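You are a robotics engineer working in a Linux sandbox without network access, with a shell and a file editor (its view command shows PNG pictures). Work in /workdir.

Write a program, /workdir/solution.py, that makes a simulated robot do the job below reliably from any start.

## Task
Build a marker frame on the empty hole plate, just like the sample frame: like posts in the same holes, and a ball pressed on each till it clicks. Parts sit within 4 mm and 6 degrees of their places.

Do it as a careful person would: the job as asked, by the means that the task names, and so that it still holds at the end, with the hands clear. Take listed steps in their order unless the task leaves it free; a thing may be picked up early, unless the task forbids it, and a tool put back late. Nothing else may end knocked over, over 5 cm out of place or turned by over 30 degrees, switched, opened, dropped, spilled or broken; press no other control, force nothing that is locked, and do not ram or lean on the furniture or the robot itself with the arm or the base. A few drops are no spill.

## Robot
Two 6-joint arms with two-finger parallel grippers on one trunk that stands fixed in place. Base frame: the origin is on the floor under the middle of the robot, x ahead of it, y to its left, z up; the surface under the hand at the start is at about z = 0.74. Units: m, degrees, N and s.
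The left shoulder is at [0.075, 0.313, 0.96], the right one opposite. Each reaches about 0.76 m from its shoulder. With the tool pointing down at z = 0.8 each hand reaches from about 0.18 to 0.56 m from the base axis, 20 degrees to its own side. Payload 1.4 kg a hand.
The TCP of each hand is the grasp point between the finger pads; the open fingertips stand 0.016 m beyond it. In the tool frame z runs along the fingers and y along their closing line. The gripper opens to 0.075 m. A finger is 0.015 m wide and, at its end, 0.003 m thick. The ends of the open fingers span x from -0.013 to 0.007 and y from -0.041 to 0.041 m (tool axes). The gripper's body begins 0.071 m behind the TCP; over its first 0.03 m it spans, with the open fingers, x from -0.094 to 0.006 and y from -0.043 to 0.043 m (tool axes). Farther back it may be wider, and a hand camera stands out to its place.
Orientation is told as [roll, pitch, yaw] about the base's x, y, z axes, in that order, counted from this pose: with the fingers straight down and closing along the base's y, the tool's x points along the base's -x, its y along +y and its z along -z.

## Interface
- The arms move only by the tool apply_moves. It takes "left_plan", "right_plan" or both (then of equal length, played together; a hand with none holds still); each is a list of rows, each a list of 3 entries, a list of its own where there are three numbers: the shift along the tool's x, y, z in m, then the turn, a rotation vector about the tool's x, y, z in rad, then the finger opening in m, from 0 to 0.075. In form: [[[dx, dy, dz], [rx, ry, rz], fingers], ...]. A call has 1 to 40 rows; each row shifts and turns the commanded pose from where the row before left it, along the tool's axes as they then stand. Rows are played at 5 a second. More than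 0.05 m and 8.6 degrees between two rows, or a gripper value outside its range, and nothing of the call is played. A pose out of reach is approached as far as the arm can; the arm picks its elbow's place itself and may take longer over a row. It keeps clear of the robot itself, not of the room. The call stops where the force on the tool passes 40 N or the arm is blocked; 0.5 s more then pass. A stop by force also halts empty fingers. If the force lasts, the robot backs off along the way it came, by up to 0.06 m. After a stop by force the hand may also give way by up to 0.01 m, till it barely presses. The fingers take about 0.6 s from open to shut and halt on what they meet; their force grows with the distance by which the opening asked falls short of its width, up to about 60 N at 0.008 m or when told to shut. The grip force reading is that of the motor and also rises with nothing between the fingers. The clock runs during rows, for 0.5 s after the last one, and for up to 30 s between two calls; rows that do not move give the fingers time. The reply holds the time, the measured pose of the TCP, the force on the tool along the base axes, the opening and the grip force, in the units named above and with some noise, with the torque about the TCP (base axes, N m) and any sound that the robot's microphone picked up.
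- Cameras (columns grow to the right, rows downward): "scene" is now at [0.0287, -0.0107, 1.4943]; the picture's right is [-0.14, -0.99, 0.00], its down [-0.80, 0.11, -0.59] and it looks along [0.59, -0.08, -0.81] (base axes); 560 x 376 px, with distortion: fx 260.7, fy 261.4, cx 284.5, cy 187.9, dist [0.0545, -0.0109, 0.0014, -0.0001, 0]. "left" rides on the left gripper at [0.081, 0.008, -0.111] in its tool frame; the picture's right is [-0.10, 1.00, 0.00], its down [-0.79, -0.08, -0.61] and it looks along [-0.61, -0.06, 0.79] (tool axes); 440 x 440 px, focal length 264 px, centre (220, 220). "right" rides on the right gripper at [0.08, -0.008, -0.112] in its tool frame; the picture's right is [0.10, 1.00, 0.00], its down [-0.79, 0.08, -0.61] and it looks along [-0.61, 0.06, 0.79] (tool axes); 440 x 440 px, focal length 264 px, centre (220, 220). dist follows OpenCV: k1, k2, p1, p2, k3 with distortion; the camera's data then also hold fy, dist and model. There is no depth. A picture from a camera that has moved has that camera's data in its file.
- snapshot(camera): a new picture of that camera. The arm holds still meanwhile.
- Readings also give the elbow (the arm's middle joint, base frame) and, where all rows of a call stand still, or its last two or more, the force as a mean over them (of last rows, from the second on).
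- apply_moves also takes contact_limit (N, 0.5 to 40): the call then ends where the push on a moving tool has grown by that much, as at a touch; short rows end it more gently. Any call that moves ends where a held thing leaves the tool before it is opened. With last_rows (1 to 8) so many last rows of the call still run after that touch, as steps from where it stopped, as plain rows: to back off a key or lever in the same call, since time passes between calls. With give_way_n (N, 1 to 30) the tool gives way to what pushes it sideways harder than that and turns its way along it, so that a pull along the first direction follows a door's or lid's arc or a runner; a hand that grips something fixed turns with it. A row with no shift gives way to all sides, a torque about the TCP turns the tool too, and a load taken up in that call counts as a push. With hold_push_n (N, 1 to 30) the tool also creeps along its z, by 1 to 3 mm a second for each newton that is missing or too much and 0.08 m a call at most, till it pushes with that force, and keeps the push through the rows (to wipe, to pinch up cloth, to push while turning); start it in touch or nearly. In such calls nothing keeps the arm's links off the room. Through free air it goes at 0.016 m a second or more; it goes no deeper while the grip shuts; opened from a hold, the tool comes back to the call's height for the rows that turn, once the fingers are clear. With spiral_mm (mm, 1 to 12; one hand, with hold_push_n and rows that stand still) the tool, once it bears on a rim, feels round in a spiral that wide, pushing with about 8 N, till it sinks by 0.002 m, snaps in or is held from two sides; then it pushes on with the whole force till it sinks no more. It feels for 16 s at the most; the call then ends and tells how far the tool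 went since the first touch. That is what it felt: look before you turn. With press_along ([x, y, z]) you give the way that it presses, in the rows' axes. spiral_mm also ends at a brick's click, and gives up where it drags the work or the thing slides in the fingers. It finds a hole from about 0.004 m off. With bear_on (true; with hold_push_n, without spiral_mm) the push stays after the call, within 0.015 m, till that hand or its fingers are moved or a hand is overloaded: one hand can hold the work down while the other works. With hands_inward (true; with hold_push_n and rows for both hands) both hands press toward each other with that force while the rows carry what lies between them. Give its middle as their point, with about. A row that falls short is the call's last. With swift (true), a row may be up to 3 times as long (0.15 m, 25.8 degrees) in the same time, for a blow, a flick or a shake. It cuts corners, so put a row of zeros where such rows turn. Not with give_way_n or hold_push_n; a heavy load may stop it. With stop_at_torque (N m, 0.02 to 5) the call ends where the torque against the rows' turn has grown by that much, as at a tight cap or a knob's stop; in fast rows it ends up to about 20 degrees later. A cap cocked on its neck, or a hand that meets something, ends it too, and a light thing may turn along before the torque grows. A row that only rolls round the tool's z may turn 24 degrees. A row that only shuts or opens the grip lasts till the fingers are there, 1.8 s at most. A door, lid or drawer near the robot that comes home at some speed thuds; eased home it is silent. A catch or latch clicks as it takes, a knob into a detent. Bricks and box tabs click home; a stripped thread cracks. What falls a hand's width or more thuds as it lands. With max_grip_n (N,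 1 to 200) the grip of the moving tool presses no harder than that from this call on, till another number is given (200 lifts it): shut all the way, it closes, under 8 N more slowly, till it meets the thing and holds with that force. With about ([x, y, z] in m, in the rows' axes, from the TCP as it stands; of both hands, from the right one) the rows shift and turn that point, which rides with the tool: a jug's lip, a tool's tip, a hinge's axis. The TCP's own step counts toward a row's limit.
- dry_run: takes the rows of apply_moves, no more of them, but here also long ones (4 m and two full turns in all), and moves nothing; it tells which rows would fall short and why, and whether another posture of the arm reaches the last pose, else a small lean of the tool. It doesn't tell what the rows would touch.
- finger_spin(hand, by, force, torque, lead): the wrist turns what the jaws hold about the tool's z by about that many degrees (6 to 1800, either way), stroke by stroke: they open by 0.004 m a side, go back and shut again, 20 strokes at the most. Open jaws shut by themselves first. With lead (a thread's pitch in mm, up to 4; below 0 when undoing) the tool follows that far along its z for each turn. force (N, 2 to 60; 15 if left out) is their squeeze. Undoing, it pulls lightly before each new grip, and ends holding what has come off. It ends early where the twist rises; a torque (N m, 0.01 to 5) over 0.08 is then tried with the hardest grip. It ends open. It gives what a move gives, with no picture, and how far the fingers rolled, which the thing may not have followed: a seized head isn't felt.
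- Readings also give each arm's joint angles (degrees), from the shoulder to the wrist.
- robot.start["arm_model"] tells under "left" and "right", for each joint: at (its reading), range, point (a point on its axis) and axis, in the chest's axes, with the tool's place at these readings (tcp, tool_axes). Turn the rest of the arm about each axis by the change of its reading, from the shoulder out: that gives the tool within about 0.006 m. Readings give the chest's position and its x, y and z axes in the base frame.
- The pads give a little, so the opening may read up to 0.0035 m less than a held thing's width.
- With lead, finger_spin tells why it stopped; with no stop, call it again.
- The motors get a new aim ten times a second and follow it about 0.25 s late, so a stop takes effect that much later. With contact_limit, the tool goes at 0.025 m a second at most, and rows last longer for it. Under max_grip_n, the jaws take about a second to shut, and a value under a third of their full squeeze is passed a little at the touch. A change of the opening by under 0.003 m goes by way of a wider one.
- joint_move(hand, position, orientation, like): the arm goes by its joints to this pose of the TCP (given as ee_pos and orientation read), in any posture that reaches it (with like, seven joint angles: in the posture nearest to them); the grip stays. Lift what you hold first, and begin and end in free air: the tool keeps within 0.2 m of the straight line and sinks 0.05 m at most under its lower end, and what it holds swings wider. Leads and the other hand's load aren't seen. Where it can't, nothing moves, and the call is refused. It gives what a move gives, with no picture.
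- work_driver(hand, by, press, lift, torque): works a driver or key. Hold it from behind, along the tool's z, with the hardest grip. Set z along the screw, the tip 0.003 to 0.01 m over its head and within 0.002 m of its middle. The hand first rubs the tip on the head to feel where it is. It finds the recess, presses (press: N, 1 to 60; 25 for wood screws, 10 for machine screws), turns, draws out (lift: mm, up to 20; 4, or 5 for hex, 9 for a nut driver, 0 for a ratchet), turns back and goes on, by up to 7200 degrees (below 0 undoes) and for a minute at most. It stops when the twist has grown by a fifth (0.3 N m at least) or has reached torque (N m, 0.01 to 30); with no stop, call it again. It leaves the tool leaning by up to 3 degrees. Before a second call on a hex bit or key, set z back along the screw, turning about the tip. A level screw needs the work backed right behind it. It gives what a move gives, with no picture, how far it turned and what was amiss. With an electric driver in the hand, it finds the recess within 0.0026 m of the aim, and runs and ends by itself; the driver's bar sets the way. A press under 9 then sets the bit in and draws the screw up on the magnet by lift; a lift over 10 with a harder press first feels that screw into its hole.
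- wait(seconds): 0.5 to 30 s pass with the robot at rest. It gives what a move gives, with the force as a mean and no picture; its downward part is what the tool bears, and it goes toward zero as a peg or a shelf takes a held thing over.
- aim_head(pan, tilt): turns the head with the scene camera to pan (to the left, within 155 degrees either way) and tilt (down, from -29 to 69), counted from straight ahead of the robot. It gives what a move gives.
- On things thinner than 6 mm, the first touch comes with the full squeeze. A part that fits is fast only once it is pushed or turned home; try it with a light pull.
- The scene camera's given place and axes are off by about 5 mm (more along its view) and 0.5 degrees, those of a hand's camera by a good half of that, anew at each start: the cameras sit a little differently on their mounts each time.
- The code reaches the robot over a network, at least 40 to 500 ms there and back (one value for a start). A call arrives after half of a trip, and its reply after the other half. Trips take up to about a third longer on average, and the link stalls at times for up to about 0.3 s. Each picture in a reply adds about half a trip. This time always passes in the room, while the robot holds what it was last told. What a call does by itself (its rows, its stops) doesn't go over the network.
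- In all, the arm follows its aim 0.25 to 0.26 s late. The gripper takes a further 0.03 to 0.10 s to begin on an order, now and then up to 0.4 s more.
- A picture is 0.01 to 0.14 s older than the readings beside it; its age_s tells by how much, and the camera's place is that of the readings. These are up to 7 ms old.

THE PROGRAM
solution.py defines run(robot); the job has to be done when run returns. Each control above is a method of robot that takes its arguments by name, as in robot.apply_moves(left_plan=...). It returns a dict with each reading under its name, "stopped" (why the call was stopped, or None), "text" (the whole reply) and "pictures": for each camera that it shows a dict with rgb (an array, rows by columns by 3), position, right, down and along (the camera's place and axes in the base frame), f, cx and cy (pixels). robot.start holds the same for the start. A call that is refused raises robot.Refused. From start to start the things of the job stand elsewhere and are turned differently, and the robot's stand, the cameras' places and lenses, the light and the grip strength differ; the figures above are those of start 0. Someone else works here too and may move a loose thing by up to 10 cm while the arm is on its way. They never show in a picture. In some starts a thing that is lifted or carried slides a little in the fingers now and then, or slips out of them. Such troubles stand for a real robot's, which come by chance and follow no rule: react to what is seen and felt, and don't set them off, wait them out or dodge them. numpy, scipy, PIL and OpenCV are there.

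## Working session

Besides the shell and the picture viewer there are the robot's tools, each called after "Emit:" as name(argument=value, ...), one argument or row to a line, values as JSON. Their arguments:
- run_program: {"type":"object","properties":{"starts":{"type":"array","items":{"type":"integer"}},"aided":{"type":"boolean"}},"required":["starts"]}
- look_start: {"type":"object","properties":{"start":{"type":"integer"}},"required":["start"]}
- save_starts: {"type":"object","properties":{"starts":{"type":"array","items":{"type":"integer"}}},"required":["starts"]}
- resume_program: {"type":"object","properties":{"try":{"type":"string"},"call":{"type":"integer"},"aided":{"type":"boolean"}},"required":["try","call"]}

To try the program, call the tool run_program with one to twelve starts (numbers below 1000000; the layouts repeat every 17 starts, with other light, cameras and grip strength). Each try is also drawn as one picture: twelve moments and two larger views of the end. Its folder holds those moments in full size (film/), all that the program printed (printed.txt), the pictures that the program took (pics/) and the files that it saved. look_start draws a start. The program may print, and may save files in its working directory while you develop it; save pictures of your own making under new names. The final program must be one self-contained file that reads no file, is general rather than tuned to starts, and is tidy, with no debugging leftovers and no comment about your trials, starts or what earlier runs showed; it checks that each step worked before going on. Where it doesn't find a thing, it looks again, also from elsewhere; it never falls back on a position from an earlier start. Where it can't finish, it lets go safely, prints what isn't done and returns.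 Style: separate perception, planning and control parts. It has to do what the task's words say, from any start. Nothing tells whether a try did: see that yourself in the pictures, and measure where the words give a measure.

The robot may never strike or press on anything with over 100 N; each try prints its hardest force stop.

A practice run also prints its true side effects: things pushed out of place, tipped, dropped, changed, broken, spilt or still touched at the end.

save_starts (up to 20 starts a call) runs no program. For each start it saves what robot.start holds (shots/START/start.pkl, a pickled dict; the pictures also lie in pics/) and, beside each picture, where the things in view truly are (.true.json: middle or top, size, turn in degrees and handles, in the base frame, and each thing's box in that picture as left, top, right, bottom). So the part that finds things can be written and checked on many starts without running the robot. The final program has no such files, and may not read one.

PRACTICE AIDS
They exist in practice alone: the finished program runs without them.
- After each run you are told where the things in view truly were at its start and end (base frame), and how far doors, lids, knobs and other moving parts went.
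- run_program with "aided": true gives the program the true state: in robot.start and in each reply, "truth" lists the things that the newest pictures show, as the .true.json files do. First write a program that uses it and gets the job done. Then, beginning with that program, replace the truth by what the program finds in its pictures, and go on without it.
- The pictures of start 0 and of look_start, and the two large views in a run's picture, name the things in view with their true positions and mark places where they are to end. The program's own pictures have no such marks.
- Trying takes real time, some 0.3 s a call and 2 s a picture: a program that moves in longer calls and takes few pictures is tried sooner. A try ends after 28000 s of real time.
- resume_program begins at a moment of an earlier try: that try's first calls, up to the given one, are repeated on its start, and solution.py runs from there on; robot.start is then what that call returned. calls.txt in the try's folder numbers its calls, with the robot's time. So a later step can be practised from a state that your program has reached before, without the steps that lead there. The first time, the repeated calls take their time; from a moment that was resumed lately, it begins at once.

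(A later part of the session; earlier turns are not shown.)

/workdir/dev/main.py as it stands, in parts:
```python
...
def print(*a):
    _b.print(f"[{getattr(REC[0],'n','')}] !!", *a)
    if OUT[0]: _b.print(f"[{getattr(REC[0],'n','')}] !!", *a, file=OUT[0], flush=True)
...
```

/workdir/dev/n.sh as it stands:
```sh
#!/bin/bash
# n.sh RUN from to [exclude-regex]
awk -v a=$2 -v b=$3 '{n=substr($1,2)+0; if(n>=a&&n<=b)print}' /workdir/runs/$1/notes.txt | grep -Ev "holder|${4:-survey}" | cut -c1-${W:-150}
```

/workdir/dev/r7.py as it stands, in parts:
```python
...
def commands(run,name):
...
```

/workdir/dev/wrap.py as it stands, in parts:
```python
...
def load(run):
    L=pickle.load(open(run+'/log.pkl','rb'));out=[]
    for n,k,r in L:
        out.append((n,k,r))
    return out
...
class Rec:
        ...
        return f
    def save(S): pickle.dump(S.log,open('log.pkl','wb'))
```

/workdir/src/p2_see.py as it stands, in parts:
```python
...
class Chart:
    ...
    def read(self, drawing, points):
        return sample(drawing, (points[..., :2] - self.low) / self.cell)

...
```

```bash
cd /workdir; python - <<'E'
import re
s=open('dev/wrap.py').read()
s=s.replace("""    L=pickle.load(open(run+'/log.pkl','rb'));out=[]
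""","""    L=[];out=[]
    for f in sorted(glob.glob(run+'/log*.pkl')): L+=pickle.load(open(f,'rb'))
""")
s=s.replace("""    def save(S): pickle.dump(S.log,open('log.pkl','wb'))""","""    def save(S):
        for i in range(0,len(S.log),120): pickle.dump(S.log[i:i+120],open('log%02d.pkl'%(i//120),'wb'))""")
open('dev/wrap.py','w').write(s)
E
df -h /workdir | tail -1; W=170 bash dev/n.sh 018_start4 0 290 "survey|steer|held|truth|l plate" | head -120
```

```text
/dev/vda        252G  1.9G   80G   3% /
[10]l shift [ 3.18 -2.99 -1.13] 
[12]l shift [ 3.08 -3.05 -0.89] 
[15]r shift [ 2.56 -3.8   0.28] 
[17]r shift [ 2.58 -3.85  0.12] 
[63] head shift [0. 0. 0.] 
[64] MOVE 1 m@[428.  245.5 760. ] medium post at B2 45.00 3.53 True [-0.04 -0.02  0.  ] 
[66] study 1.10 1.00 m@[426.8 257.  760. ] 
[68]l at 0.94 m@[425.4 257.6 760. ] [ 1.62 -0.32 -0.69] 
[72]l at 0.94 m@[426.8 257.1 760. ] [ 0.07 -0.02 -0.03] 
[74]l at 0.94 m@[426.2 257.1 760. ] [ 0.61 -0.12 -0.25] 
[76]l at 0.94 m@[425.7 257.5 760. ] [ 1.32 -0.27 -0.54] 
[77]l gripped [21.29  0.06 29.49] [21.8  0.  29.8]  F=[-1. -0.  1.] w=11.4 
[94]l dipped [-1.06 -0.55 -2.43]  F=[-2.  1.  1.] w=11.3 
[95]l gap [-0.6  -0.37 12.59]  F=[-2.  1.  1.] w=11.3 
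[96]l pushed 5 [-1.68  0.31 -6.08]  F=[-0. -1.  7.] w=11.3 
[98]l gap [-0.5  -0.39 12.53]  F=[ 1. -0.  2.] w=11.3 
[111]l dipped [ -1.04   0.28 -13.3 ]  F=[-0.  0. -0.] w=11.3 
[112]l gap [-0.81  0.33  0.86]  F=[-0.  0. -0.] w=11.3 
[114]l pushed 4 [-2.55 -0.28 -3.53]  F=[ 0. -0.  6.] w=11.3 
[116]l gap [-0.59  0.28  0.79]  F=[-3.  2.  0.] w=11.3 
[117]l drag [36.51 19.72  2.75] [ 0.09 -0.73  1.05 -0.69 -0.    0.12] [ 1.7 -1.2  0. ] 
[118]l drag [35.59 18.91  1.87] [ 0.34 -1.09  1.51 -0.17  0.15  0.36] [ 2.9 -1.1  2.2] 
[119]l drag [34.67 18.45  2.01] [ 0.71 -1.08  0.94  1.77  0.19  0.78] [ 5.2 -1.5  1.1] 
[120]l drag [33.57 17.43  1.98] [ 0.99 -1.4   0.93  3.56 -0.43  1.27] [ 7.3 -1.3 -0.2] 
[121]l drag [32.37 16.75  2.66] [ 1.39 -1.7   0.89  5.62 -1.24  1.39] [ 8.2 -1.  -1.7] 
[122]l drag [30.84 15.89  3.01] [ 1.89 -2.05  0.89  7.88 -1.99  1.82] [ 9.2 -1.7 -2.8] 
[123]l drag [26.62 14.7   4.56] [ 2.31 -2.2   1.14  9.18 -3.06  2.03] [10.1 -0.8 -2.1] 
[124]l drag [22.25 13.38  6.65] [ 2.71 -2.06  1.34  8.89 -4.11  2.46] [10.9 -0.2 -1.8] 
[125]l drag [17.61 11.6   8.15] [ 3.09 -1.64  1.26  8.79 -5.1   2.88] [11.   0.4 -1.2] 
[126]l drag [14.5  10.66  8.2 ] [ 3.49 -1.42  1.61  8.36 -6.06  3.38] [10.   3.2 -1.4] 
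[127]l drag [11.    9.03  9.25] [ 3.5  -0.91  1.59  8.59 -6.94  3.34] [12.6  1.2 -1.5] 
[128]l drag [10.65  9.03  8.85] [ 3.57 -0.55  1.64  8.72 -6.89  3.46] [11.6  1.8 -0.8] 
[135] PLATE MOVED [24.68 11.73  0.  ] -3.00 
[135] MOVE 1 m@[467. 298. 760.] medium post at D3 25.00 1.44 True None 
[137] study 1.05 0.94 m@[462.2 309.7 760. ] 
[139]l at 1.00 m@[461.8 309.4 760. ] [-0.03  0.06  0.05] 
[144]l at 1.00 m@[461.4 310.1 760. ] [ 0.19 -0.36 -0.35] 
[145]l gripped [14.45 -1.15 36.59] [13.83  0.   35.38]  F=[-1.  0.  1.] w=11.7 
[155]l dipped [ -1.7   -0.38 -13.52]  F=[ 2. -0. -1.] w=11.7 
[156]l gap [-1.18  0.38  1.24]  F=[ 2. -0. -1.] w=11.7 
[158]l pushed 4 [-2.35 -0.22 -2.28]  F=[0. 0. 7.] w=11.7 
[160]l gap [-0.84  0.24  0.76]  F=[-1.  0.  1.] w=11.7 
[165] MOVE 1 l@[478.  258.5 760. ] long post at A3 36.00 2.06 True None 
[167] study 1.10 0.95 l@[474.1 266.1 760. ] 
[169]l at 0.90 l@[473.5 267.5 760. ] [ 0.76 -0.47 -0.65] 
[173]l at 0.82 l@[473.9 266.7 760. ] [ 0.33 -0.21 -0.27] 
[176]l at 0.92 l@[473.9 266.9 760. ] [ 0.39 -0.24 -0.32] 
[178]l at 0.90 l@[473.7 266.5 760. ] [ 0.33 -0.21 -0.28] 
[180]l gripped [29.47  0.56 47.78] [29.04  0.   47.21]  F=[-0.  1.  0.] w=11.4 
[189]l dipped [  0.42   0.56 -14.72]  F=[-0. -1. -1.] w=11.4 
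[190]l gap [ 0.27  0.03 -0.11]  F=[-0. -1. -1.] w=11.4 
[192]l pushed 4 [-0.72 -0.13 -3.28]  F=[ 1. -0.  9.] w=11.4 
[194]l gap [ 0.45 -0.07 -0.18]  F=[0. 0. 2.] w=11.4 
[199] MOVE 1 l@[488. 218. 760.] long post at C3 25.00 0.58 True None 
[201] study 1.09 0.92 l@[483.  224.4 760. ] 
[203]l at 0.87 l@[482.4 225.4 760. ] [ 0.34 -0.07 -0.34] 
[205]l at 0.92 l@[482. 225. 760.] [ 0.43 -0.09 -0.43] 
[206]l gripped [21.76 -0.11 51.73] [21.44  0.   51.69]  F=[0. 0. 0.] w=11.7 
[219]l dipped [ -1.41   0.07 -14.67]  F=[-2.  1. -1.] w=11.7 
[220]l gap [-0.27  0.07  0.6 ]  F=[-2.  1. -1.] w=11.7 
[222]l pushed 4 [-2.13 -0.71 -2.63]  F=[-3.  2.  5.] w=11.7 
[224]l gap [-0.03  0.01  0.59]  F=[-1.  1. -0.] w=11.7 
[229] MOVE 1 s@[538.5 268.4 755. ] short post at D1 42.00 3.43 True None 
[231] study 1.04 1.00 s@[538.8 279.  755. ] 
[233]l at 0.77 s@[535.7 279.8 755. ] [ 3.64 -0.12 -1.37] 
[238]l at 0.77 s@[535.1 278.9 755. ] [ 4.15 -0.15 -1.42] 
[241]l at 0.77 s@[534.3 278.3 755. ] [ 4.74 -0.18 -1.68] 
[242]l gripped [10.71 -1.08 19.81] [11.37  0.   20.4 ]  F=[ 1.  1. -0.] w=11.4 
[252]l dipped [-1.6   0.24 -4.44]  F=[ 1. -1. -1.] w=11.5 
[253]l gap [-0.85  0.12 10.41]  F=[ 1. -1. -1.] w=11.5 
[255]l pushed 4 [-2.12  0.22 -3.46]  F=[0. 0. 6.] w=11.5 
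[257]l gap [-0.34  0.1   0.17]  F=[-4.  0. -1.] w=11.5 
[262] MOVE 1 s@[577.3 256.3 755. ] short post at A1 15.00 29.09 False None 
[264] study 1.03 1.00 s@[578.2 266.9 755. ] 
[266]l at 1.00 s@[577.  265.7 755. ] [ 0.34 -0.02 -0.34] 
[268]l at 1.00 s@[576.7 265.9 755. ] [ 0.48 -0.03 -0.49] 
[269]l gripped [ 5.64 -0.75 23.43] [ 5.62  0.   23.52]  F=[0. 0. 0.] w=11.3 
[270]l SET DOWN s@[280. 100. 755.] 
[273]l down [-0.63 -0.11 -0.59]  F=[-1. -1.  3.] w=11.3 
[278] MOVE -1 s@[280. 100. 755.] short post at A1 51.00 14.98 True None 
[280] study 0.48 0.32 s@[280.   80.7 755. ] 
[280] !! the short post is not where it was
[287] MOVE -1 s@[287.8  94.7 755. ] short post at A1 51.00 32.98 True None 
[289] study 0.72 0.45 s@[277.6  76.7 755. ] 
```

```bash
cd /workdir; W=130 bash dev/n.sh 018_start4 290 600 "survey|held|truth|plate" | head -130
```

```text
[291]r at 0.00 s@[277.6  76.7 755. ] [0. 0. 0.] 
[291] !! the short post has moved
[321] MOVE 1 s@[278.1 100.  755. ] short post at A1 0.00 51.64 False None 
[323] study 0.98 1.00 s@[278.9 100.9 755. ] 
[325]l at 0.97 s@[279.2 101.2 755. ] [-0.    0.    0.01] 
[325]l steer [ 1.64 -2.1   0.43] 
[326]l steer [ 1.67 -0.64  1.11] 
[327]l steer [ 1.78 -0.97  1.33] 
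[328]l steer [ 1.86 -1.52 -0.06] 
[329]l at 1.00 s@[277.8 100.9 755. ] [ 0.09 -0.08 -0.21] 
[329]l steer [ 2.44 -1.18 -1.58] 
[330]l steer [ 2.45 -0.54  0.81] 
[331]l at 0.97 s@[278.3 101.1 755. ] [ 0.06 -0.06 -0.15] 
[331]l steer [ 2.22 -0.7   0.54] 
[332]l gripped [ 2.45  0.54 25.97] [ 2.  0. 24.]  F=[-0.  1.  1.] w=11.5 
[333]l SET DOWN s@[300. 160. 755.] 
[336]l down [-1.23 -0.17 -0.09]  F=[ 0. -1.  3.] w=11.5 
[341] MOVE -1 s@[300. 160. 755.] short post at A1 54.00 19.64 True None 
[343] study 0.52 0.32 s@[301.4 140.7 755. ] 
[343] !! the short post is not where it was
[350] MOVE -1 s@[307.4 152.5 755. ] short post at A1 54.00 37.64 True None 
[352] study 0.77 0.55 s@[302.4 144.1 755. ] 
[354]r at 0.00 s@[302.4 144.1 755. ] [0. 0. 0.] 
[354] !! the short post has moved
[361] MOVE 1 s@[307.4 152.5 755. ] short post at A1 0.00 51.64 False None 
[363] study 0.93 0.97 s@[298.6 160.1 755. ] 
[365]l at 1.00 s@[298.7 160.  755. ] [-0.02  0.01  0.04] 
[365]l steer [ 2.19 -2.18 -0.25] 
[366]l steer [2.02 0.18 0.68] 
[367]l at 0.94 s@[298.5 160.  755. ] [ 0.01 -0.01 -0.03] 
[367]l steer [ 2.14  0.26 -0.29] 
[368]l gripped [ 3.57 -0.36 25.69] [ 2.  0. 24.]  F=[0. 0. 0.] w=11.5 
[369]l SET DOWN s@[300. 160. 755.] 
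[372]l down [-0.86 -0.6  -0.49]  F=[-1.  0.  3.] w=11.5 
[377] MOVE 1 s@[300. 160. 755.] short post at A1 0.00 51.64 False None 
[379] study 0.98 0.94 s@[299.2 159.6 755. ] 
[381]l at 1.00 s@[299.4 160.  755. ] [ 0.01 -0.01 -0.02] 
[381]l steer [ 1.66 -1.87 -0.07] 
[382]l gripped [ 0.99 -0.11 25.58] [ 2.  0. 24.]  F=[-0. -1.  0.] w=11.5 
[383]l SET DOWN s@[300. 160. 755.] 
[386]l down [-1.31 -0.14 -0.33]  F=[0. 0. 5.] w=11.4 
[391] MOVE 1 s@[300. 160. 755.] short post at A1 0.00 51.64 False None 
[393] study 0.97 1.00 s@[299.1 160.6 755. ] 
[395]l at 1.00 s@[299.1 161.  755. ] [ 0.03 -0.02 -0.07] 
[395]l steer [ 2.36 -2.14  0.95] 
[396]l steer [ 2.38 -0.57  1.74] 
[397]l steer [ 2.68 -0.82 -0.27] 
[398]l at 1.00 s@[298.1 160.2 755. ] [ 0.09 -0.05 -0.18] 
[398]l steer [ 2.51 -0.61 -2.04] 
[399]l steer [ 2.76 -0.11  0.26] 
[400]l at 1.00 s@[298.5 160.  755. ] [ 0.03 -0.02 -0.06] 
[400]l steer [ 2.6  -0.6  -0.25] 
[401]l gripped [ 2.95 -0.44 26.17] [ 2.  0. 24.]  F=[ 1. -0.  1.] w=11.0 
[402]l SET DOWN s@[320. 180. 755.] 
[405]l down [-0.3   0.92 -0.14]  F=[-0.  0.  2.] w=11.0 
[410] MOVE -1 s@[320. 180. 755.] short post at A1 54.00 19.64 True None 
[412] study 0.48 0.29 s@[319.8 160.9 755. ] 
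[412] !! the short post is not where it was
[419] MOVE -1 s@[326.1 173.2 755. ] short post at A1 54.00 37.64 True None 
[421] study 0.64 0.39 s@[318.4 153.4 755. ] 
[423]r at 0.00 s@[318.4 153.4 755. ] [0. 0. 0.] 
[423] !! the short post has moved
[430] MOVE 1 s@[326.1 173.2 755. ] short post at A1 0.00 51.64 False None 
[432] study 0.96 0.97 s@[319.4 181.7 755. ] 
[434]l at 0.97 s@[319.5 182.1 755. ] [ 0.02 -0.01 -0.03] 
[434]l steer [ 1.21 -1.98  1.11] 
[435]l steer [ 1.64 -2.23  1.47] 
[436]l steer [1.59 0.08 0.03] 
[437]l at 0.97 s@[319.1 180.7 755. ] [-0.04  0.02  0.07] 
[437]l steer [ 1.56 -0.2  -1.56] 
[438]l steer [1.58 0.03 0.44] 
[439]l at 1.00 s@[319.3 180.9 755. ] [-0.05  0.02  0.1 ] 
[439]l steer [ 1.51 -0.01 -0.03] 
[440]l gripped [ 2.98 -0.22 25.22] [ 2.  0. 24.]  F=[0. 1. 0.] w=11.4 
[441]l SET DOWN s@[300. 160. 755.] 
[444]l down [-0.34 -0.58 -0.25]  F=[-1.  0.  2.] w=11.4 
[449] MOVE 1 s@[300. 160. 755.] short post at A1 0.00 51.64 False None 
[451] study 0.97 0.97 s@[300.1 159.7 755. ] 
[453]l at 1.00 s@[299.6 160.3 755. ] [ 0.11 -0.07 -0.21] 
[453]l steer [ 1.51 -3.12 -0.36] 
[454]l steer [1.76 0.98 0.44] 
[455]l at 1.00 s@[299.7 160.2 755. ] [ 0.09 -0.06 -0.18] 
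[455]l steer [ 1.47  1.08 -0.4 ] 
[456]l gripped [ 4.16 -0.49 25.02] [ 2.  0. 24.]  F=[0. 1. 2.] w=11.2 
[457]l SET DOWN s@[300. 160. 755.] 
[460]l down [ 0.17  0.05 -0.48]  F=[-1.  1.  3.] w=11.3 
[465] MOVE 1 s@[300. 160. 755.] short post at A1 0.00 51.64 False None 
[467] study 0.96 1.00 s@[299.9 159.7 755. ] 
[469]l at 1.00 s@[299.3 160.3 755. ] [ 0.11 -0.07 -0.22] 
[469]l steer [ 2.28 -0.44  0.28] 
[470]l gripped [ 2.87  0.23 25.92] [ 2.  0. 24.]  F=[-1.  0. -0.] w=11.3 
[471]l SET DOWN s@[300. 160. 755.] 
[474]l down [-0.46 -0.59 -0.24]  F=[-1.  0.  3.] w=11.2 
[479] MOVE 1 s@[300. 160. 755.] short post at A1 0.00 51.64 False None 
[481] study 0.97 0.94 s@[300.  159.9 755. ] 
[483]l at 1.00 s@[299.4 160.4 755. ] [ 0.1  -0.06 -0.21] 
[483]l steer [ 1.84 -2.45  0.23] 
[484]l steer [ 2.11 -0.34  1.19] 
[485]l steer [ 2.14 -0.42  0.29] 
[486]l at 1.00 s@[299.7 159.6 755. ] [ 0.01 -0.   -0.01] 
[486]l steer [ 1.94 -0.81 -0.5 ] 
[487]l gripped [ 2.45 -0.66 25.63] [ 2.  0. 24.]  F=[-0. -0.  2.] w=11.4 
[488]l SET DOWN s@[320. 180. 755.] 
[491]l down [-0.38  0.71 -0.13]  F=[ 1. -1.  3.] w=11.4 
[496] MOVE 1 s@[320. 180. 755.] short post at A1 -10.00 52.57 False None 
[498] !! the short post is not where it was
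[505] MOVE 1 s@[319.1 194.1 746.5]ax[-0.1   0.99  0.  ] short post at A1 -90.00 50.81 False None 
[507] study 1.00 0.97 s@[315.  201.  746.5]ax[-0.23  0.97  0.  ] 
[509]l at 0.94 s@[314.2 202.2 746.5]ax[-0.24  0.97  0.  ] [ 0.05 -0.46 -0.6 ] 
[509]l steer [ 3.91 -2.72 -0.64] 
[510]l steer [ 4.52 -0.66 -0.11] 
[511]l steer [ 1.88 -0.53  0.26] 
[512]l at 0.90 s@[314.1 202.1 746.5]ax[-0.24  0.97  0.  ] [ 0.04 -0.44 -0.56] 
[512]l steer [ 1.89  0.08 -0.74] 
[513]l gripped [-16.32  -1.33  14.58] [-16.5   0.   13. ]  F=[0. 0. 0.] w=11.4 
[514]l SET DOWN s@[371.3 113.5 746.5]ax[-0.87  0.5   0.  ] 
[517]l down [-1.25 -0.06 -1.34]  F=[-0.  1.  2.] w=11.4 
[522] MOVE 1 s@[371.3 113.5 746.5]ax[-0.87  0.5   0.  ] short post at A1 -40.00 37.06 False None 
[524] study 0.90 0.90 s@[345.9 122.8 746.5]ax[ 0.86 -0.51 -0.  ] 
[526] MOVE 1 s@[345.9 122.8 746.5]ax[ 0.86 -0.51 -0.  ] short post at A1 90.00 49.46 False None 
[528] study 1.05 0.68 s@[349.1 120.5 755. ] 
[530] MOVE -1 s@[349.1 120.5 755. ] short post at A1 54.00 22.73 True None 
[532] !! the short post is not where it was
[539] MOVE 1 s@[374.7 100.5 746.5]ax[-0.81  0.59  0.  ] short post at A1 -90.00 50.25 False None 
[541] study 1.10 0.65 s@[348.7 120.4 755. ] 
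[543] MOVE -1 s@[348.7 120.4 755. ] short post at A1 54.00 40.82 True None 
[545] !! the short post is not where it was
[552] MOVE 1 s@[374.7 100.5 746.5]ax[-0.81  0.59  0.  ] short post at A1 -90.00 50.25 False None 
[554] study 1.08 0.71 s@[348.8 120.4 755. ] 
[556] MOVE 1 s@[348.8 120.4 755. ] short post at A1 -5.00 52.25 False None 
```

```bash
cd /workdir; for r in 018_start1 018_start2 018_start14; do echo $r; grep -E "MOVE.* b@|study.* b@|gripped|size cue| at .* b@|!!" runs/$r/notes.txt | awk '/MOVE.* b@/{on=1; n=0} on{ if($0~/size cue/){n++; if(n>1)next}; print}' | cut -c1-120 | head -48; done
```

```text
018_start1
[240] MOVE -1 b@[ 642.  -283.5  760. ] ball at D3 30.00 1.89 True None 
[242] study 1.00 0.66 b@[ 637.2 -284.   760. ] 
[244]r at 0.72 b@[ 638.5 -282.8  760. ] [-1.45 -0.09  0.64] 
[246]r at 0.73 b@[ 638.7 -283.3  760. ] [-1.55 -0.09  0.68] 
[247]r gripped [-3.44 -0.1   3.15] [-1.  0.  4.]  F=[1. 1. 0.] w=22.9 
[250]r held 0.79 [-0.2   0.06 -0.12] size cue z -1.54 view 59.51 
[308] MOVE 1 b@[610.5   8.5 760. ] ball at D1 39.00 3.04 True None 
[310] study 1.00 0.75 b@[608.4   8.8 760. ] 
[312]l at 0.78 b@[609.    7.7 760. ] [-1.05  0.69  0.4 ] 
[315]l at 0.76 b@[608.2   8.  760. ] [-0.24  0.16  0.09] 
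[316]l gripped [-2.32 -0.13  4.59] [-1.  0.  4.]  F=[-1. -0.  1.] w=22.6 
[319]l held 0.73 [-0.34  0.1  -0.17] size cue z -1.59 view 66.22 
[340] MOVE -1 b@[ 406.  -235.5  760. ] ball at A1 10.00 0.43 True None 
[342] study 1.00 0.85 b@[ 403.7 -234.7  760. ] 
[344]r at 0.74 b@[ 403.9 -233.9  760. ] [-0.15 -0.04  0.15] 
[345]r gripped [-2.23  0.36  4.45] [-1.  0.  4.]  F=[0. 0. 0.] w=22.3 
[348]r held 0.85 [ 0.44 -0.02  0.26] size cue z 4.54 view 39.91 
[364] MOVE -1 b@[ 424.5 -374.5  760. ] ball at B2 10.00 0.43 True None 
[366] study 1.00 0.91 b@[ 420.4 -373.3  760. ] 
[368]r at 0.75 b@[ 420.3 -372.6  760. ] [ 0.11 -0.01 -0.11] 
[370]r at 0.80 b@[ 420.1 -373.7  760. ] [ 0.14 -0.01 -0.14] 
[371]r gripped [-0.67 -0.59  4.62] [-1.  0.  4.]  F=[-1. -0. -1.] w=22.6 
[374]r held 0.87 [ 0.27 -0.09  0.16] size cue z 2.86 view 40.15 
[394] MOVE -1 b@[ 510. -190.  760.] ball at C3 10.00 0.43 True None 
[396] study 0.85 0.69 b@[ 512.4 -193.   752. ]ax[-0.24  0.52 -0.82] 
[398] MOVE -1 b@[ 490. -360.  760.] ball at A3 10.00 2.53 True None 
[400] study 0.94 0.65 b@[ 476.5 -345.4  760. ] 
[402]r at 0.51 b@[ 477.8 -343.5  760. ] [-0.12 -0.9   0.9 ] 
[407]r at 0.38 b@[ 478.1 -343.   760. ] [-0.14 -1.17  1.14] 
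[412]r at 0.44 b@[ 478.1 -341.9  760. ] [-0.17 -1.64  1.58] 
[414]r at 0.42 b@[ 479.5 -342.6  760. ] [-0.19 -1.63  1.58] 
[416]r gripped [-0.81  1.8   6.45] [-1.  0.  4.]  F=[-0. -0. -1.] w=22.0 
[419]r held 0.64 [0.36 0.56 0.17] size cue z -1.93 view 40.93 
[514] !! the ball at A3 does not go on
[614] !! the ball at A3 does not go on
[626] MOVE -1 b@[ 260. -140.  760.] ball at C3 10.00 0.43 True None 
[628] study 1.00 0.95 b@[ 251.2 -148.5  760. ] 
[630]r at 0.69 b@[ 252.1 -148.4  760. ] [-0.23 -0.21  0.34] 
[635]r at 0.76 b@[ 251.9 -148.   760. ] [-0.18 -0.17  0.31] 
[640]r at 0.69 b@[ 251.7 -148.3  760. ] [-0.06 -0.06  0.13] 
[645]r at 0.69 b@[ 251.9 -148.2  760. ] [-0.15 -0.14  0.26] 
[650] !! the fingers missed the ball
[657] MOVE 1 b@[ 254.  -148.5  760. ] ball at A3 10.00 27.43 True None 
[659] study 1.00 0.88 b@[ 251.3 -149.3  760. ] 
[661]l at 0.69 b@[ 251.1 -149.3  760. ] [ 0.   -0.01 -0.01] 
[662]l gripped [-0.59 -0.43  4.77] [-1.  0.  4.]  F=[ 1. -1. -0.] w=22.5 
[665]l held 0.94 [1.09 0.07 0.6 ] size cue z 3.12 view 38.66 
[680] MOVE -1 b@[ 512.4 -193.   752. ]ax[-0.24  0.52 -0.82] ball at C3 130.00 31.48 False None 
018_start2
[231] MOVE -1 b@[ 580. -282.  760.] ball at D3 20.00 1.07 True None 
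[233] study 1.00 0.71 b@[ 578.6 -275.7  760. ] 
[235]r at 0.67 b@[ 579.3 -276.1  760. ] [-0.51  0.26  0.41] 
[237]r at 0.71 b@[ 579.4 -275.8  760. ] [-0.46  0.23  0.37] 
[238]r gripped [-1.79  1.03  2.62] [-1.  0.  4.]  F=[-1.  1.  1.] w=22.6 
[241]r held 0.69 [ 1.07 -0.26  0.58] size cue z 3.50 view 47.48 
[255] MOVE -1 b@[308.5   6.4 780. ] ball at D1 5.00 0.49 True None 
[257] !! the ball is not where it was
[264] MOVE -1 b@[ 626. -142.  760.] ball at A1 30.00 2.13 True None 
[266] study 1.00 0.77 b@[ 620.9 -137.2  760. ] 
[268]r at 0.73 b@[ 622.4 -137.8  760. ] [-1.18 -0.48  0.59] 
[269]r gripped [-3.26 -0.9   2.55] [-1.  0.  4.]  F=[-2.  0.  0.] w=22.2 
[272]r held 0.83 [-0.35 -0.31 -0.18] size cue z -1.77 view 58.21 
[286] MOVE -1 b@[ 450. -218.  760.] ball at D1 10.00 0.42 True None 
[288] !! the ball is not where it was
[295] MOVE 1 b@[496. 128. 760.] ball at C3 10.00 0.43 True None 
[297] study 1.00 0.87 b@[492.7 126.3 760. ] 
[299]l at 0.75 b@[492.3 125.4 760. ] [-0.01  0.01  0.02] 
[301]l at 0.70 b@[492.4 125.9 760. ] [ 0.06 -0.03 -0.07] 
[302]l gripped [-0.3   0.68  4.5 ] [-1.  0.  4.]  F=[-0.  0. -0.] w=22.7 
[305]l held 0.67 [-0.83 -0.05 -0.47] size cue z -1.02 view 39.34 
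[317] MOVE -1 b@[ 515.5 -323.5  760. ] ball at A3 10.00 0.43 True None 
[319] study 1.00 0.84 b@[ 514. -317.  760.] 
[321]r at 0.75 b@[ 514.1 -316.1  760. ] [-0.04 -0.    0.04] 
[323]r at 0.77 b@[ 514.3 -315.6  760. ] [-0.14 -0.01  0.15] 
[324]r gripped [-1.42 -0.3   3.24] [-1.  0.  4.]  F=[0. 1. 0.] w=22.8 
[327]r held 0.70 [-0.72  0.02 -0.41] size cue z 0.25 view 39.44 
[345] MOVE 1 b@[636.  26. 760.] ball at B2 42.00 3.52 True None 
[347] study 1.00 0.70 b@[629.8  27.1 760. ] 
[349]l at 0.80 b@[627.2  28.2 760. ] [ 2.79 -1.86 -0.86] 
[351]l at 0.85 b@[627.4  28.6 760. ] [ 2.77 -1.82 -0.86] 
[356]l at 0.83 b@[626.8  28.1 760. ] [ 3.08 -2.03 -0.95] 
[357]l gripped [1.09 0.32 5.02] [-1.  0.  4.]  F=[ 2. -0.  0.] w=22.6 
[360]l held 0.58 [-0.86 -0.15 -0.44] size cue z -0.55 view 68.56 
[379] MOVE -1 b@[ 446. -124.  760.] ball at D1 0.00 1.70 True None 
[381] study 1.00 0.90 b@[ 445.9 -121.5  760. ] 
[383]r at 0.76 b@[ 446.1 -120.7  760. ] [ 0.05 -0.05 -0.11] 
[388]r at 0.73 b@[ 446.8 -122.1  760. ] [-0.18  0.19  0.39] 
[392]r at 0.75 b@[ 445.8 -120.7  760. ] [ 0.09 -0.09 -0.19] 
[394]r at 0.76 b@[ 446.  -121.1  760. ] [ 0.02 -0.02 -0.04] 
[395]r gripped [-1.12 -0.66  5.13] [-1.  0.  4.]  F=[0. 0. 1.] w=22.2 
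[398]r held 0.83 [ 0.77 -0.18  0.45] size cue z 4.16 view 28.89 
[423] !! The frame is complete.
018_start14
[289] MOVE -1 b@[ 416. -380.  760.] ball at D3 25.00 1.46 True None 
[291] study 1.00 0.69 b@[ 414.  -377.1  760. ] 
[293]r at 0.78 b@[ 415.9 -377.2  760. ] [-1.62  0.14  0.94] 
[295]r at 0.67 b@[ 415.9 -377.3  760. ] [-1.64  0.15  0.96] 
[296]r gripped [ 0.15 -0.62  4.19] [-1.  0.  4.]  F=[-1. -0. -0.] w=22.3 
[299]r held 0.73 [1.09 0.24 0.55] size cue z 2.48 view 52.74 
[326] MOVE -1 b@[ 522.5 -244.5  760. ] ball at D1 5.00 0.62 True None 
[328] study 1.00 0.93 b@[ 521.4 -240.4  760. ] 
[330]r at 0.63 b@[ 521.3 -240.2  760. ] [ 0.06 -0.03 -0.07] 
[332]r at 0.55 b@[ 520.4 -240.1  760. ] [ 0.33 -0.15 -0.43] 
[333]r gripped [-0.27  0.41  5.27] [-1.  0.  4.]  F=[-1.  1. -0.] w=22.4 
[336]r held 0.89 [ 0.36 -0.16  0.22] size cue z 4.15 view 35.70 
[354] MOVE -1 b@[ 576. -422.  760.] ball at A1 15.00 0.57 True None 
[356] study 1.00 0.73 b@[ 577.6 -420.8  760. ] 
[358]r at 0.76 b@[ 575.9 -419.   760. ] [ 1.11 -0.27 -0.95] 
[361]r at 0.71 b@[ 576.  -419.1  760. ] [ 1.07 -0.27 -0.9 ] 
[363]r at 0.78 b@[ 575.5 -419.4  760. ] [ 1.32 -0.33 -1.12] 
[364]r gripped [-1.11 -0.22  2.52] [-1.  0.  4.]  F=[-2. -0.  1.] w=22.6 
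[367]r held 0.86 [ 0.42 -0.17  0.25] size cue z 3.74 view 43.64 
[383] MOVE -1 b@[ 412. -206.  760.] ball at B2 20.00 0.91 True None 
[385] study 1.00 0.69 b@[ 411.9 -203.3  760. ] 
[387]r at 0.84 b@[ 413.7 -201.9  760. ] [-1.48 -0.41  1.05] 
[389]r at 0.80 b@[ 413.6 -201.6  760. ] [-1.44 -0.39  1.02] 
[390]r gripped [-2.11 -0.17  3.89] [-1.  0.  4.]  F=[-0. -0.  0.] w=22.2 
[393]r held 0.56 [ 0.81 -0.23  0.46] size cue z 2.72 view 48.95 
[419] MOVE -1 b@[398.  -79.5 760. ] ball at A3 36.00 2.64 True None 
[421] study 1.00 0.74 b@[398.8 -74.8 760. ] 
[423]r at 0.66 b@[400.3 -72.2 760. ] [-2.56 -1.76  1.05] 
[425]r at 0.72 b@[400.9 -72.5 760. ] [-2.84 -1.94  1.17] 
[426]r gripped [-0.94 -0.23  3.27] [-1.  0.  4.]  F=[ 1. -0.  1.] w=22.8 
[429] !! the plate is not where it was
[435] !! the plate is not where it was
[441]r held 0.82 [-0.42 -0.03 -0.22] size cue z -1.23 view 63.55 
[447] MOVE -1 b@[ 638.5 -286.   760. ] ball at C3 30.00 2.21 True None 
[449] study 1.00 0.83 b@[ 637.7 -284.2  760. ] 
[451]r at 0.87 b@[ 635.9 -282.6  760. ] [ 1.81 -0.17 -0.9 ] 
[456]r at 0.88 b@[ 635.5 -284.5  760. ] [ 2.18 -0.21 -1.01] 
[457]r gripped [-1.75 -0.14  3.47] [-1.  0.  4.]  F=[-0. -0. -1.] w=22.5 
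[460]r held 0.77 [0.25 0.1  0.13] size cue z 2.02 view 57.85 
[475] MOVE 1 b@[ 400. -100.  760.] ball at A3 45.00 22.05 True None 
[477] study 0.99 0.69 b@[ 403.9 -101.6  760. ] 
[479]l at 0.73 b@[ 404.7 -100.4  760. ] [ 0.34 -0.43 -0.12] 
[484]l at 0.75 b@[ 404.  -101.5  760. ] [-0.01  0.01  0.  ] 
[486]l at 0.73 b@[ 404.2 -101.9  760. ] [-0.37  0.47  0.11] 
[487]l gripped [-1.21 -0.18  3.85] [-1.  0.  4.]  F=[ 1. -0.  1.] w=22.6 
[490]l held 0.70 [-0.11 -0.01 -0.06] size cue z -0.34 view 71.47 
[518] !! The frame is complete.
```

```bash
cd /workdir; sed -n '425,430p' runs/018_start1/calls.txt; W=130 bash dev/n.sh 018_start1 419 470 "survey|held|plate|post" | head -60;  W=130 bash dev/n.sh 018_start1 612 652 "survey|held|plate|post" | head -40
```

```text
425 734.6 s apply_moves
426 734.6 s snapshot
427 736.1 s apply_moves
428 737.3 s apply_moves
429 738.5 s apply_moves
430 738.6 s snapshot
[421]r steer [10.49 -3.02  1.08] 
[422]r steer [10.25  0.82 -0.42] 
[423]r steer [10.47 -0.97 -0.79] 
[424]r steer [10.64  0.96 -1.2 ] 
[426]r steer [10.58  0.91  3.82] 
[427]r steer [10.63 -0.69 -1.45] 
[428]r steer [10.53 -0.28  2.38] 
[429]r steer [10.66 -0.32 -0.05] 
[430]r steer [10.97 -0.87  0.19] 
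[431]r steer [10.96  0.42 -0.54] 
[432]r steer [11.02 -0.04  0.05] 
[432]       truth [('hole p', [0.435, -0.064, 0.75], 0), ('long p', [0.346, -0.064, 0.788], 0), ('marker', [0.344, -0.067, 0.867],
[433]r dipped [ -5.21  -5.61 -19.92]  F=[ 1. -0. -2.] w=22.3 
[434]r gap [ -5.37  -5.65 -11.68]  F=[ 1. -0. -2.] w=22.3 
[435]r pushed 9 [-16.22 -13.97 -29.33]  F=[-0. -0.  2.] w=22.3 
[436]r pushed 14 [-31.86 -27.02 -55.08]  F=[1. 0. 1.] w=22.3 
[437]r pushed 18 [-41.16 -34.65 -79.11]  F=[-0.  1. 10.] w=22.3 
[439]r gap [-42.25 -34.41 -77.91]  F=[-1.  0.  3.] w=22.3 
[443]r steer [ 8.31 -0.93 -0.16] 
[444]r steer [ 7.88 -0.15 -1.01] 
[445]r steer [ 7.99 -0.13  0.86] 
[446]r steer [ 8.02 -0.04  0.12] 
[447]r steer [ 8.61 -0.35  1.1 ] 
[448]r steer [ 8.63  0.47 -0.22] 
[449]r steer [ 8.82 -0.34  0.67] 
[449]       truth [('hole p', [0.435, -0.064, 0.75], 0), ('long p', [0.346, -0.064, 0.788], 0), ('marker', [0.343, -0.067, 0.865],
[450]r dipped [ -6.46  -5.96 -22.14]  F=[-0.  2. -2.] w=22.3 
[451]r gap [ -6.47  -6.29 -14.1 ]  F=[-0.  2. -2.] w=22.3 
[452]r pushed 9 [-18.87 -15.7  -31.79]  F=[ 0. -0.  1.] w=22.3 
[453]r pushed 14 [-34.73 -28.98 -56.86]  F=[-1. -0.  1.] w=22.3 
[454]r pushed 18 [-41.83 -34.67 -79.23]  F=[ 0. -0. 12.] w=22.3 
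[456]r gap [-42.69 -34.31 -77.67]  F=[-1.  0.  2.] w=22.3 
[460]r steer [10.87 -2.17  0.3 ] 
[461]r steer [10.48  0.74 -0.3 ] 
[462]r steer [10.78  0.02  0.44] 
[462]       truth [('hole p', [0.435, -0.064, 0.75], 0), ('long p', [0.346, -0.064, 0.788], 0), ('marker', [0.344, -0.067, 0.867],
[463]r dipped [ -5.7   -6.1  -21.92]  F=[ 1.  0. -0.] w=22.3 
[464]r gap [ -8.49  -2.88 -13.69]  F=[ 1.  0. -0.] w=22.3 
[465]r pushed 9 [-17.7  -14.63 -32.08]  F=[-0. -0.  2.] w=22.3 
[466]r pushed 14 [-32.78 -27.23 -57.82]  F=[ 0. -1.  2.] w=22.3 
[467]r pushed 18 [-39.35 -32.57 -79.66]  F=[-0.  0. 12.] w=22.3 
[469]r gap [-39.65 -32.27 -77.98]  F=[-1. -1.  3.] w=22.3 
[613]r gap [-41.22 -33.62 -77.96]  F=[-1. -0.  4.] w=22.0 
[614] !! the ball at A3 does not go on
[618]r SET DOWN b@[ 260. -140.  760.] 
[621]r down [2.02 1.03 5.69]  F=[-1. -1. -1.] w=22.0 
[626] MOVE -1 b@[ 260. -140.  760.] ball at C3 10.00 0.43 True None 
[628] study 1.00 0.95 b@[ 251.2 -148.5  760. ] 
[630]r at 0.69 b@[ 252.1 -148.4  760. ] [-0.23 -0.21  0.34] 
[630]r steer [13.88 -8.05  2.52] 
[631]r steer [18.7  -7.81 -0.33] 
[632]r steer [23.55 -5.43 -0.05] 
[633]r steer [27.79 -3.88 -0.05] 
[635]r at 0.76 b@[ 251.9 -148.   760. ] [-0.18 -0.17  0.31] 
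[635]r steer [32.45 -6.14  0.02] 
[636]r steer [36.51 -3.38 -0.59] 
[637]r steer [39.9  -2.88 -0.59] 
[638]r steer [42.3  -2.88 -0.9 ] 
[640]r at 0.69 b@[ 251.7 -148.3  760. ] [-0.06 -0.06  0.13] 
[640]r steer [46.63 -4.73 -0.12] 
[641]r steer [50.87 -1.37 -0.83] 
[642]r steer [  9.08 -15.9   -0.72] 
[643]r steer [ 13.17 -12.12  -0.84] 
[645]r at 0.69 b@[ 251.9 -148.2  760. ] [-0.15 -0.14  0.26] 
[645]r steer [18.18 -9.88  0.15] 
[646]r steer [22.73 -6.79 -0.43] 
[647]r steer [27.2  -2.96 -0.77] 
[648]r steer [31.81 -1.53 -1.18] 
[650] !! the fingers missed the ball
```

```bash
cd /workdir; cat dev/r7.py | head -40; cat dev/r12.py; ls -la runs/*/log*.pkl | awk '{print $5,$9}'
```

```text
"""commanded joint aims straight from the log"""
import sys;sys.path.insert(0,'/workdir/dev')
from rp import *
def commands(run,name):
    side=SIDES[name];L=wrap.load(rundir(run));r=L[0][2];aim=None;out=[]
    def Q(r):
        rot=Rotation.from_euler('xyz',r[name+'_orientation'],degrees=True).as_matrix()
        return blend(np.delete(r[name+'_joint angles'],2)*DEG,0.04*DEG,Pose(rot@TOOL_DOWN,np.array(r[name+'_ee_pos'])),0.04*DEG,side)
    q=Q(r)
    for i,(n,k,r) in enumerate(L):
        if not isinstance(r,dict) or name+'_ee_pos' not in r:continue
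        if n=='joint_move' and k['hand']==name:
            aim=Pose(Rotation.from_euler('xyz',k['orientation'],degrees=True).as_matrix()@TOOL_DOWN,np.array(k['position']))
            out.append((i,r['t'],inverse(aim,side)[None],q,Q(r),r))
        if n=='apply_moves' and name+'_plan' in k:
            A=[]
            for s,t,o in k[name+'_plan']:
                aim=Pose(aim.rot@turn(t),aim.pos+aim.rot@np.array(s));A.append(inverse(aim,side))
            out.append((i,r['t'],np.array(A),q,Q(r),r))
        q=Q(r)
    return out
if __name__=='__main__':
  for i,t,A,q0,q,r in commands(sys.argv[1],sys.argv[2]):
    if len(A)>=int(sys.argv[3]):
        way=np.sign(A[-2]-A[-1])*(np.abs(A[-2]-A[-1])>0.05*DEG)*(np.abs(q-q0)>1*DEG)
        e=(A[-2]-q)/DEG
        print(i,int(t),len(A),np.round(q/DEG).astype(int),' '.join(f"{'+' if w>0 else '-'}{x:5.2f}" if w else '      ' for w,x in zip(way,e)))
import sys;sys.path.insert(0,'/workdir/dev')
from r7 import *
for run in sys.argv[1:]:
  for name in SIDES:
    out=[]
    for i,t,A,q0,q,r in commands(run,name):
        p=(A[-2 if len(A)>1 else 0]-q0)/DEG
        if 4<=len(A)<=5 and abs(p[1])>1 and np.abs(p[[2,3]]).max()<0.7:
            out.append(f"{i}: q2={q0[1]/DEG:.0f} push {p[1]:5.2f} dq {(q-q0)[1]/DEG:5.2f} lag {p[1]-(q-q0)[1]/DEG:5.2f} F{r[name+'_force'][2]:4.0f} others {(q-q0)[[0,2,3,4]]/DEG}")
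    print(run,name);print('\n'.join(out))
1867994 runs/003_start0/log.pkl
22394037 runs/004_start0/log.pkl
35680247 runs/005_start0/log.pkl
35665916 runs/005_start13/log.pkl
35680670 runs/005_start2/log.pkl
35668541 runs/005_start8/log.pkl
2929866 runs/006_start0/log.pkl
2112303 runs/008_start0/log.pkl
4415085 runs/009_start0/log.pkl
10162704 runs/010_start0/log.pkl
15597841 runs/011_start0/log.pkl
1267532 runs/012_start0/log.pkl
1284738 runs/012_start2/log.pkl
1254397 runs/012_start8/log.pkl
32041808 runs/013_start0/log.pkl
13403317 runs/013_start8/log.pkl
26869668 runs/015_start0/log.pkl
15746477 runs/015_start8/log.pkl
40393864 runs/018_start2/log.pkl
```

```bash
cd /workdir; cat > dev/r14.py <<'E'
"""one-row pulses: push beyond the rest aim against the move made"""
import sys;sys.path.insert(0,'/workdir/dev')
from r7 import *
D=[]
for ri,run in enumerate(sys.argv[1:]):
  for name in SIDES:
    for i,t,A,q0,q,r in commands(run,name):
        if len(A)==3:
            for j in (3,4):
                p=(A[1,j]-A[0,j])/DEG
                if abs(p)>0.5: D.append((2*ri+(name=='right'),j,p,(A[2,j]-A[0,j])/DEG,(q-q0)[j]/DEG,i))
D=np.array(D)
for a in np.unique(D[:,0]):
  for j in (3,4):
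    x=D[(D[:,0]==a)&(D[:,1]==j)];x=x[np.argsort(np.abs(x[:,2]))]
    print(int(a),j,' '.join(f"{p:.1f}:{w:.2f}>{d:.2f}" for _,_,p,w,d,i in x))
E
python dev/r14.py 018_start2 015_start0 015_start8
```

```text
[] !! 0 3 -1.1:-1.07>-0.06 1.7:0.20>0.06 2.0:0.24>0.44 -2.0:-0.16>-0.16 2.1:0.27>0.33 2.2:0.19>0.10 -2.3:-0.17>-0.02 2.4:0.17>0.44 2.4:0.26>0.46 -2.4:-0.26>-0.40 -2.4:-0.17>-0.32 -2.4:-0.22>-0.20 -2.5:-0.26>-0.13 -2.5:-0.15>-0.31 2.5:0.34>0.87 -2.5:-0.29>-0.31 -2.5:-0.31>-0.19 -2.6:-0.17>0.04 -2.6:-0.14>-0.00 -2.6:-0.50>-0.47 -2.9:-0.16>-0.58 -2.9:-0.23>0.02 -3.0:-0.58>-0.70 -3.1:-0.62>-0.52 -3.1:-0.38>-0.19 -3.2:-0.24>-0.20 -3.3:-0.49>-0.34 -3.7:-0.50>-0.68 -4.3:-0.63>-0.97
[] !! 0 4 1.8:0.28>0.24 1.8:0.22>0.10 2.2:0.41>0.40 -2.2:-0.40>-0.39 -2.3:-0.27>-0.28 -2.4:-0.35>-0.30 -2.6:-0.37>-0.38 2.6:0.50>0.47 -3.0:-0.63>-0.78 -3.0:-0.53>-0.74 3.2:0.65>1.10 3.3:0.66>0.85
[] !! 1 3 -2.2:-2.18>-0.22 2.2:0.26>0.24 -2.6:-0.34>-0.01 -2.7:-0.29>-0.24 -2.9:-0.48>-0.45 -3.2:-0.50>-0.62 3.5:0.59>0.75 -3.6:-0.55>-0.98 -3.8:-0.64>-0.84
[] !! 1 4 1.9:0.29>0.36 2.1:0.32>0.35 -2.1:-0.26>-0.15 -2.3:-0.36>-0.46 -2.3:-0.39>-0.36 2.5:0.38>0.54 2.7:0.59>0.82 -2.9:-0.64>-0.64 -2.9:-0.48>-0.60 -3.3:-0.67>-0.75
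[] !! 2 3 -1.0:-0.96>-0.05 -1.0:-1.05>-0.20 -1.1:-1.14>-0.19 -1.2:-1.21>0.02 -1.4:-1.36>-0.67 -1.7:-0.11>-0.00 -2.0:-0.19>-0.01 -2.1:-0.14>-0.05 -2.1:-0.13>-0.28 -2.1:-0.17>0.00 -2.1:-0.15>-0.26 2.2:0.13>0.00 -2.2:-0.17>-0.12 -2.3:-0.10>-0.48 2.3:0.14>0.00 -2.4:-0.37>-0.27 2.4:0.13>0.00 2.4:0.14>0.12 -2.4:-0.31>-0.00 -2.4:-0.35>-0.20 2.4:0.16>-0.01 2.5:0.15>0.21 -2.5:-0.24>-0.10 2.5:0.11>0.02 -2.5:-0.28>-0.08 2.6:0.12>0.31 2.6:0.35>0.20 2.6:0.31>0.05 2.7:0.14>0.08 2.7:0.38>0.36 -2.7:-0.50>-0.31 -2.7:-0.31>-0.59 3.0:0.32>0.47 -3.0:-0.45>-0.60 -3.1:-0.46>-0.59 3.1:0.43>0.91 -3.4:-0.50>-0.56 -3.8:-0.77>-0.98 -3.8:-0.79>-0.95
[] !! 2 4 -1.7:-0.20>-0.15 -1.7:-0.17>-0.07 -1.7:-0.20>-0.10 -1.7:-0.20>-0.17 1.9:0.16>0.01 -1.9:-0.21>-0.15 -1.9:-0.22>-0.10 -1.9:-0.18>-0.30 1.9:0.18>0.18 2.0:0.20>0.24 -2.0:-0.29>-0.26 -2.0:-0.23>-0.10 2.0:0.18>0.26 2.1:0.22>0.38 2.2:0.31>0.36 -2.2:-0.33>-0.39 2.2:0.29>0.23 2.2:0.20>0.31 2.3:0.34>0.46 -2.3:-0.40>-0.27 -2.4:-0.37>-0.42 2.9:0.48>0.48 -2.9:-0.57>-0.63 -2.9:-0.48>-0.74 5.3:1.24>1.76
[] !! 3 3 -1.8:-0.19>0.00 -2.1:-0.22>0.01 -2.2:-0.18>-0.32 -2.4:-0.21>-0.05 2.5:0.19>0.41 -2.5:-0.16>-0.01 -2.7:-0.19>-0.20 -3.1:-0.52>-0.15 -3.1:-0.45>-0.65 3.1:0.50>0.29 -3.3:-0.37>-0.47 -3.5:-0.69>-0.98
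[] !! 3 4 1.8:0.32>0.36 2.0:0.31>0.57 -2.4:-0.21>0.00 -2.4:-0.19>-0.10 -2.4:-0.38>-0.11 -2.5:-0.33>-0.20 -2.6:-0.23>-0.27 -2.8:-0.49>-0.30 -2.8:-0.37>-0.25 3.7:0.78>1.31 -4.1:-0.70>-0.90 -4.2:-0.76>-1.00 -5.3:-1.28>-1.60
[] !! 4 3 -1.0:-0.96>0.01 -1.9:-0.11>0.04 2.2:0.18>-0.03 -2.5:-0.24>-0.40
[] !! 4 4 -1.7:-0.21>-0.05 -1.7:-0.20>-0.13 -1.7:-0.18>-0.10 1.8:0.21>0.29 -1.8:-0.19>-0.20 -1.8:-0.19>-0.14 -2.1:-0.29>-0.55 2.6:0.52>0.65 3.2:0.63>1.00 -4.1:-0.93>-1.63
[] !! 5 3 -1.4:-1.39>-0.15 -1.8:-0.17>-0.13 2.3:0.19>0.01 2.4:0.15>0.26 -2.6:-0.37>-0.42 -4.9:-1.08>-1.29
[] !! 5 4 1.8:0.19>0.03 1.8:0.20>0.20 1.9:0.22>0.20 2.2:0.30>0.18 -2.4:-0.32>-0.40 -2.4:-0.37>-0.42 -2.8:-0.48>-0.44 2.8:0.49>0.63 3.4:0.66>0.97
```

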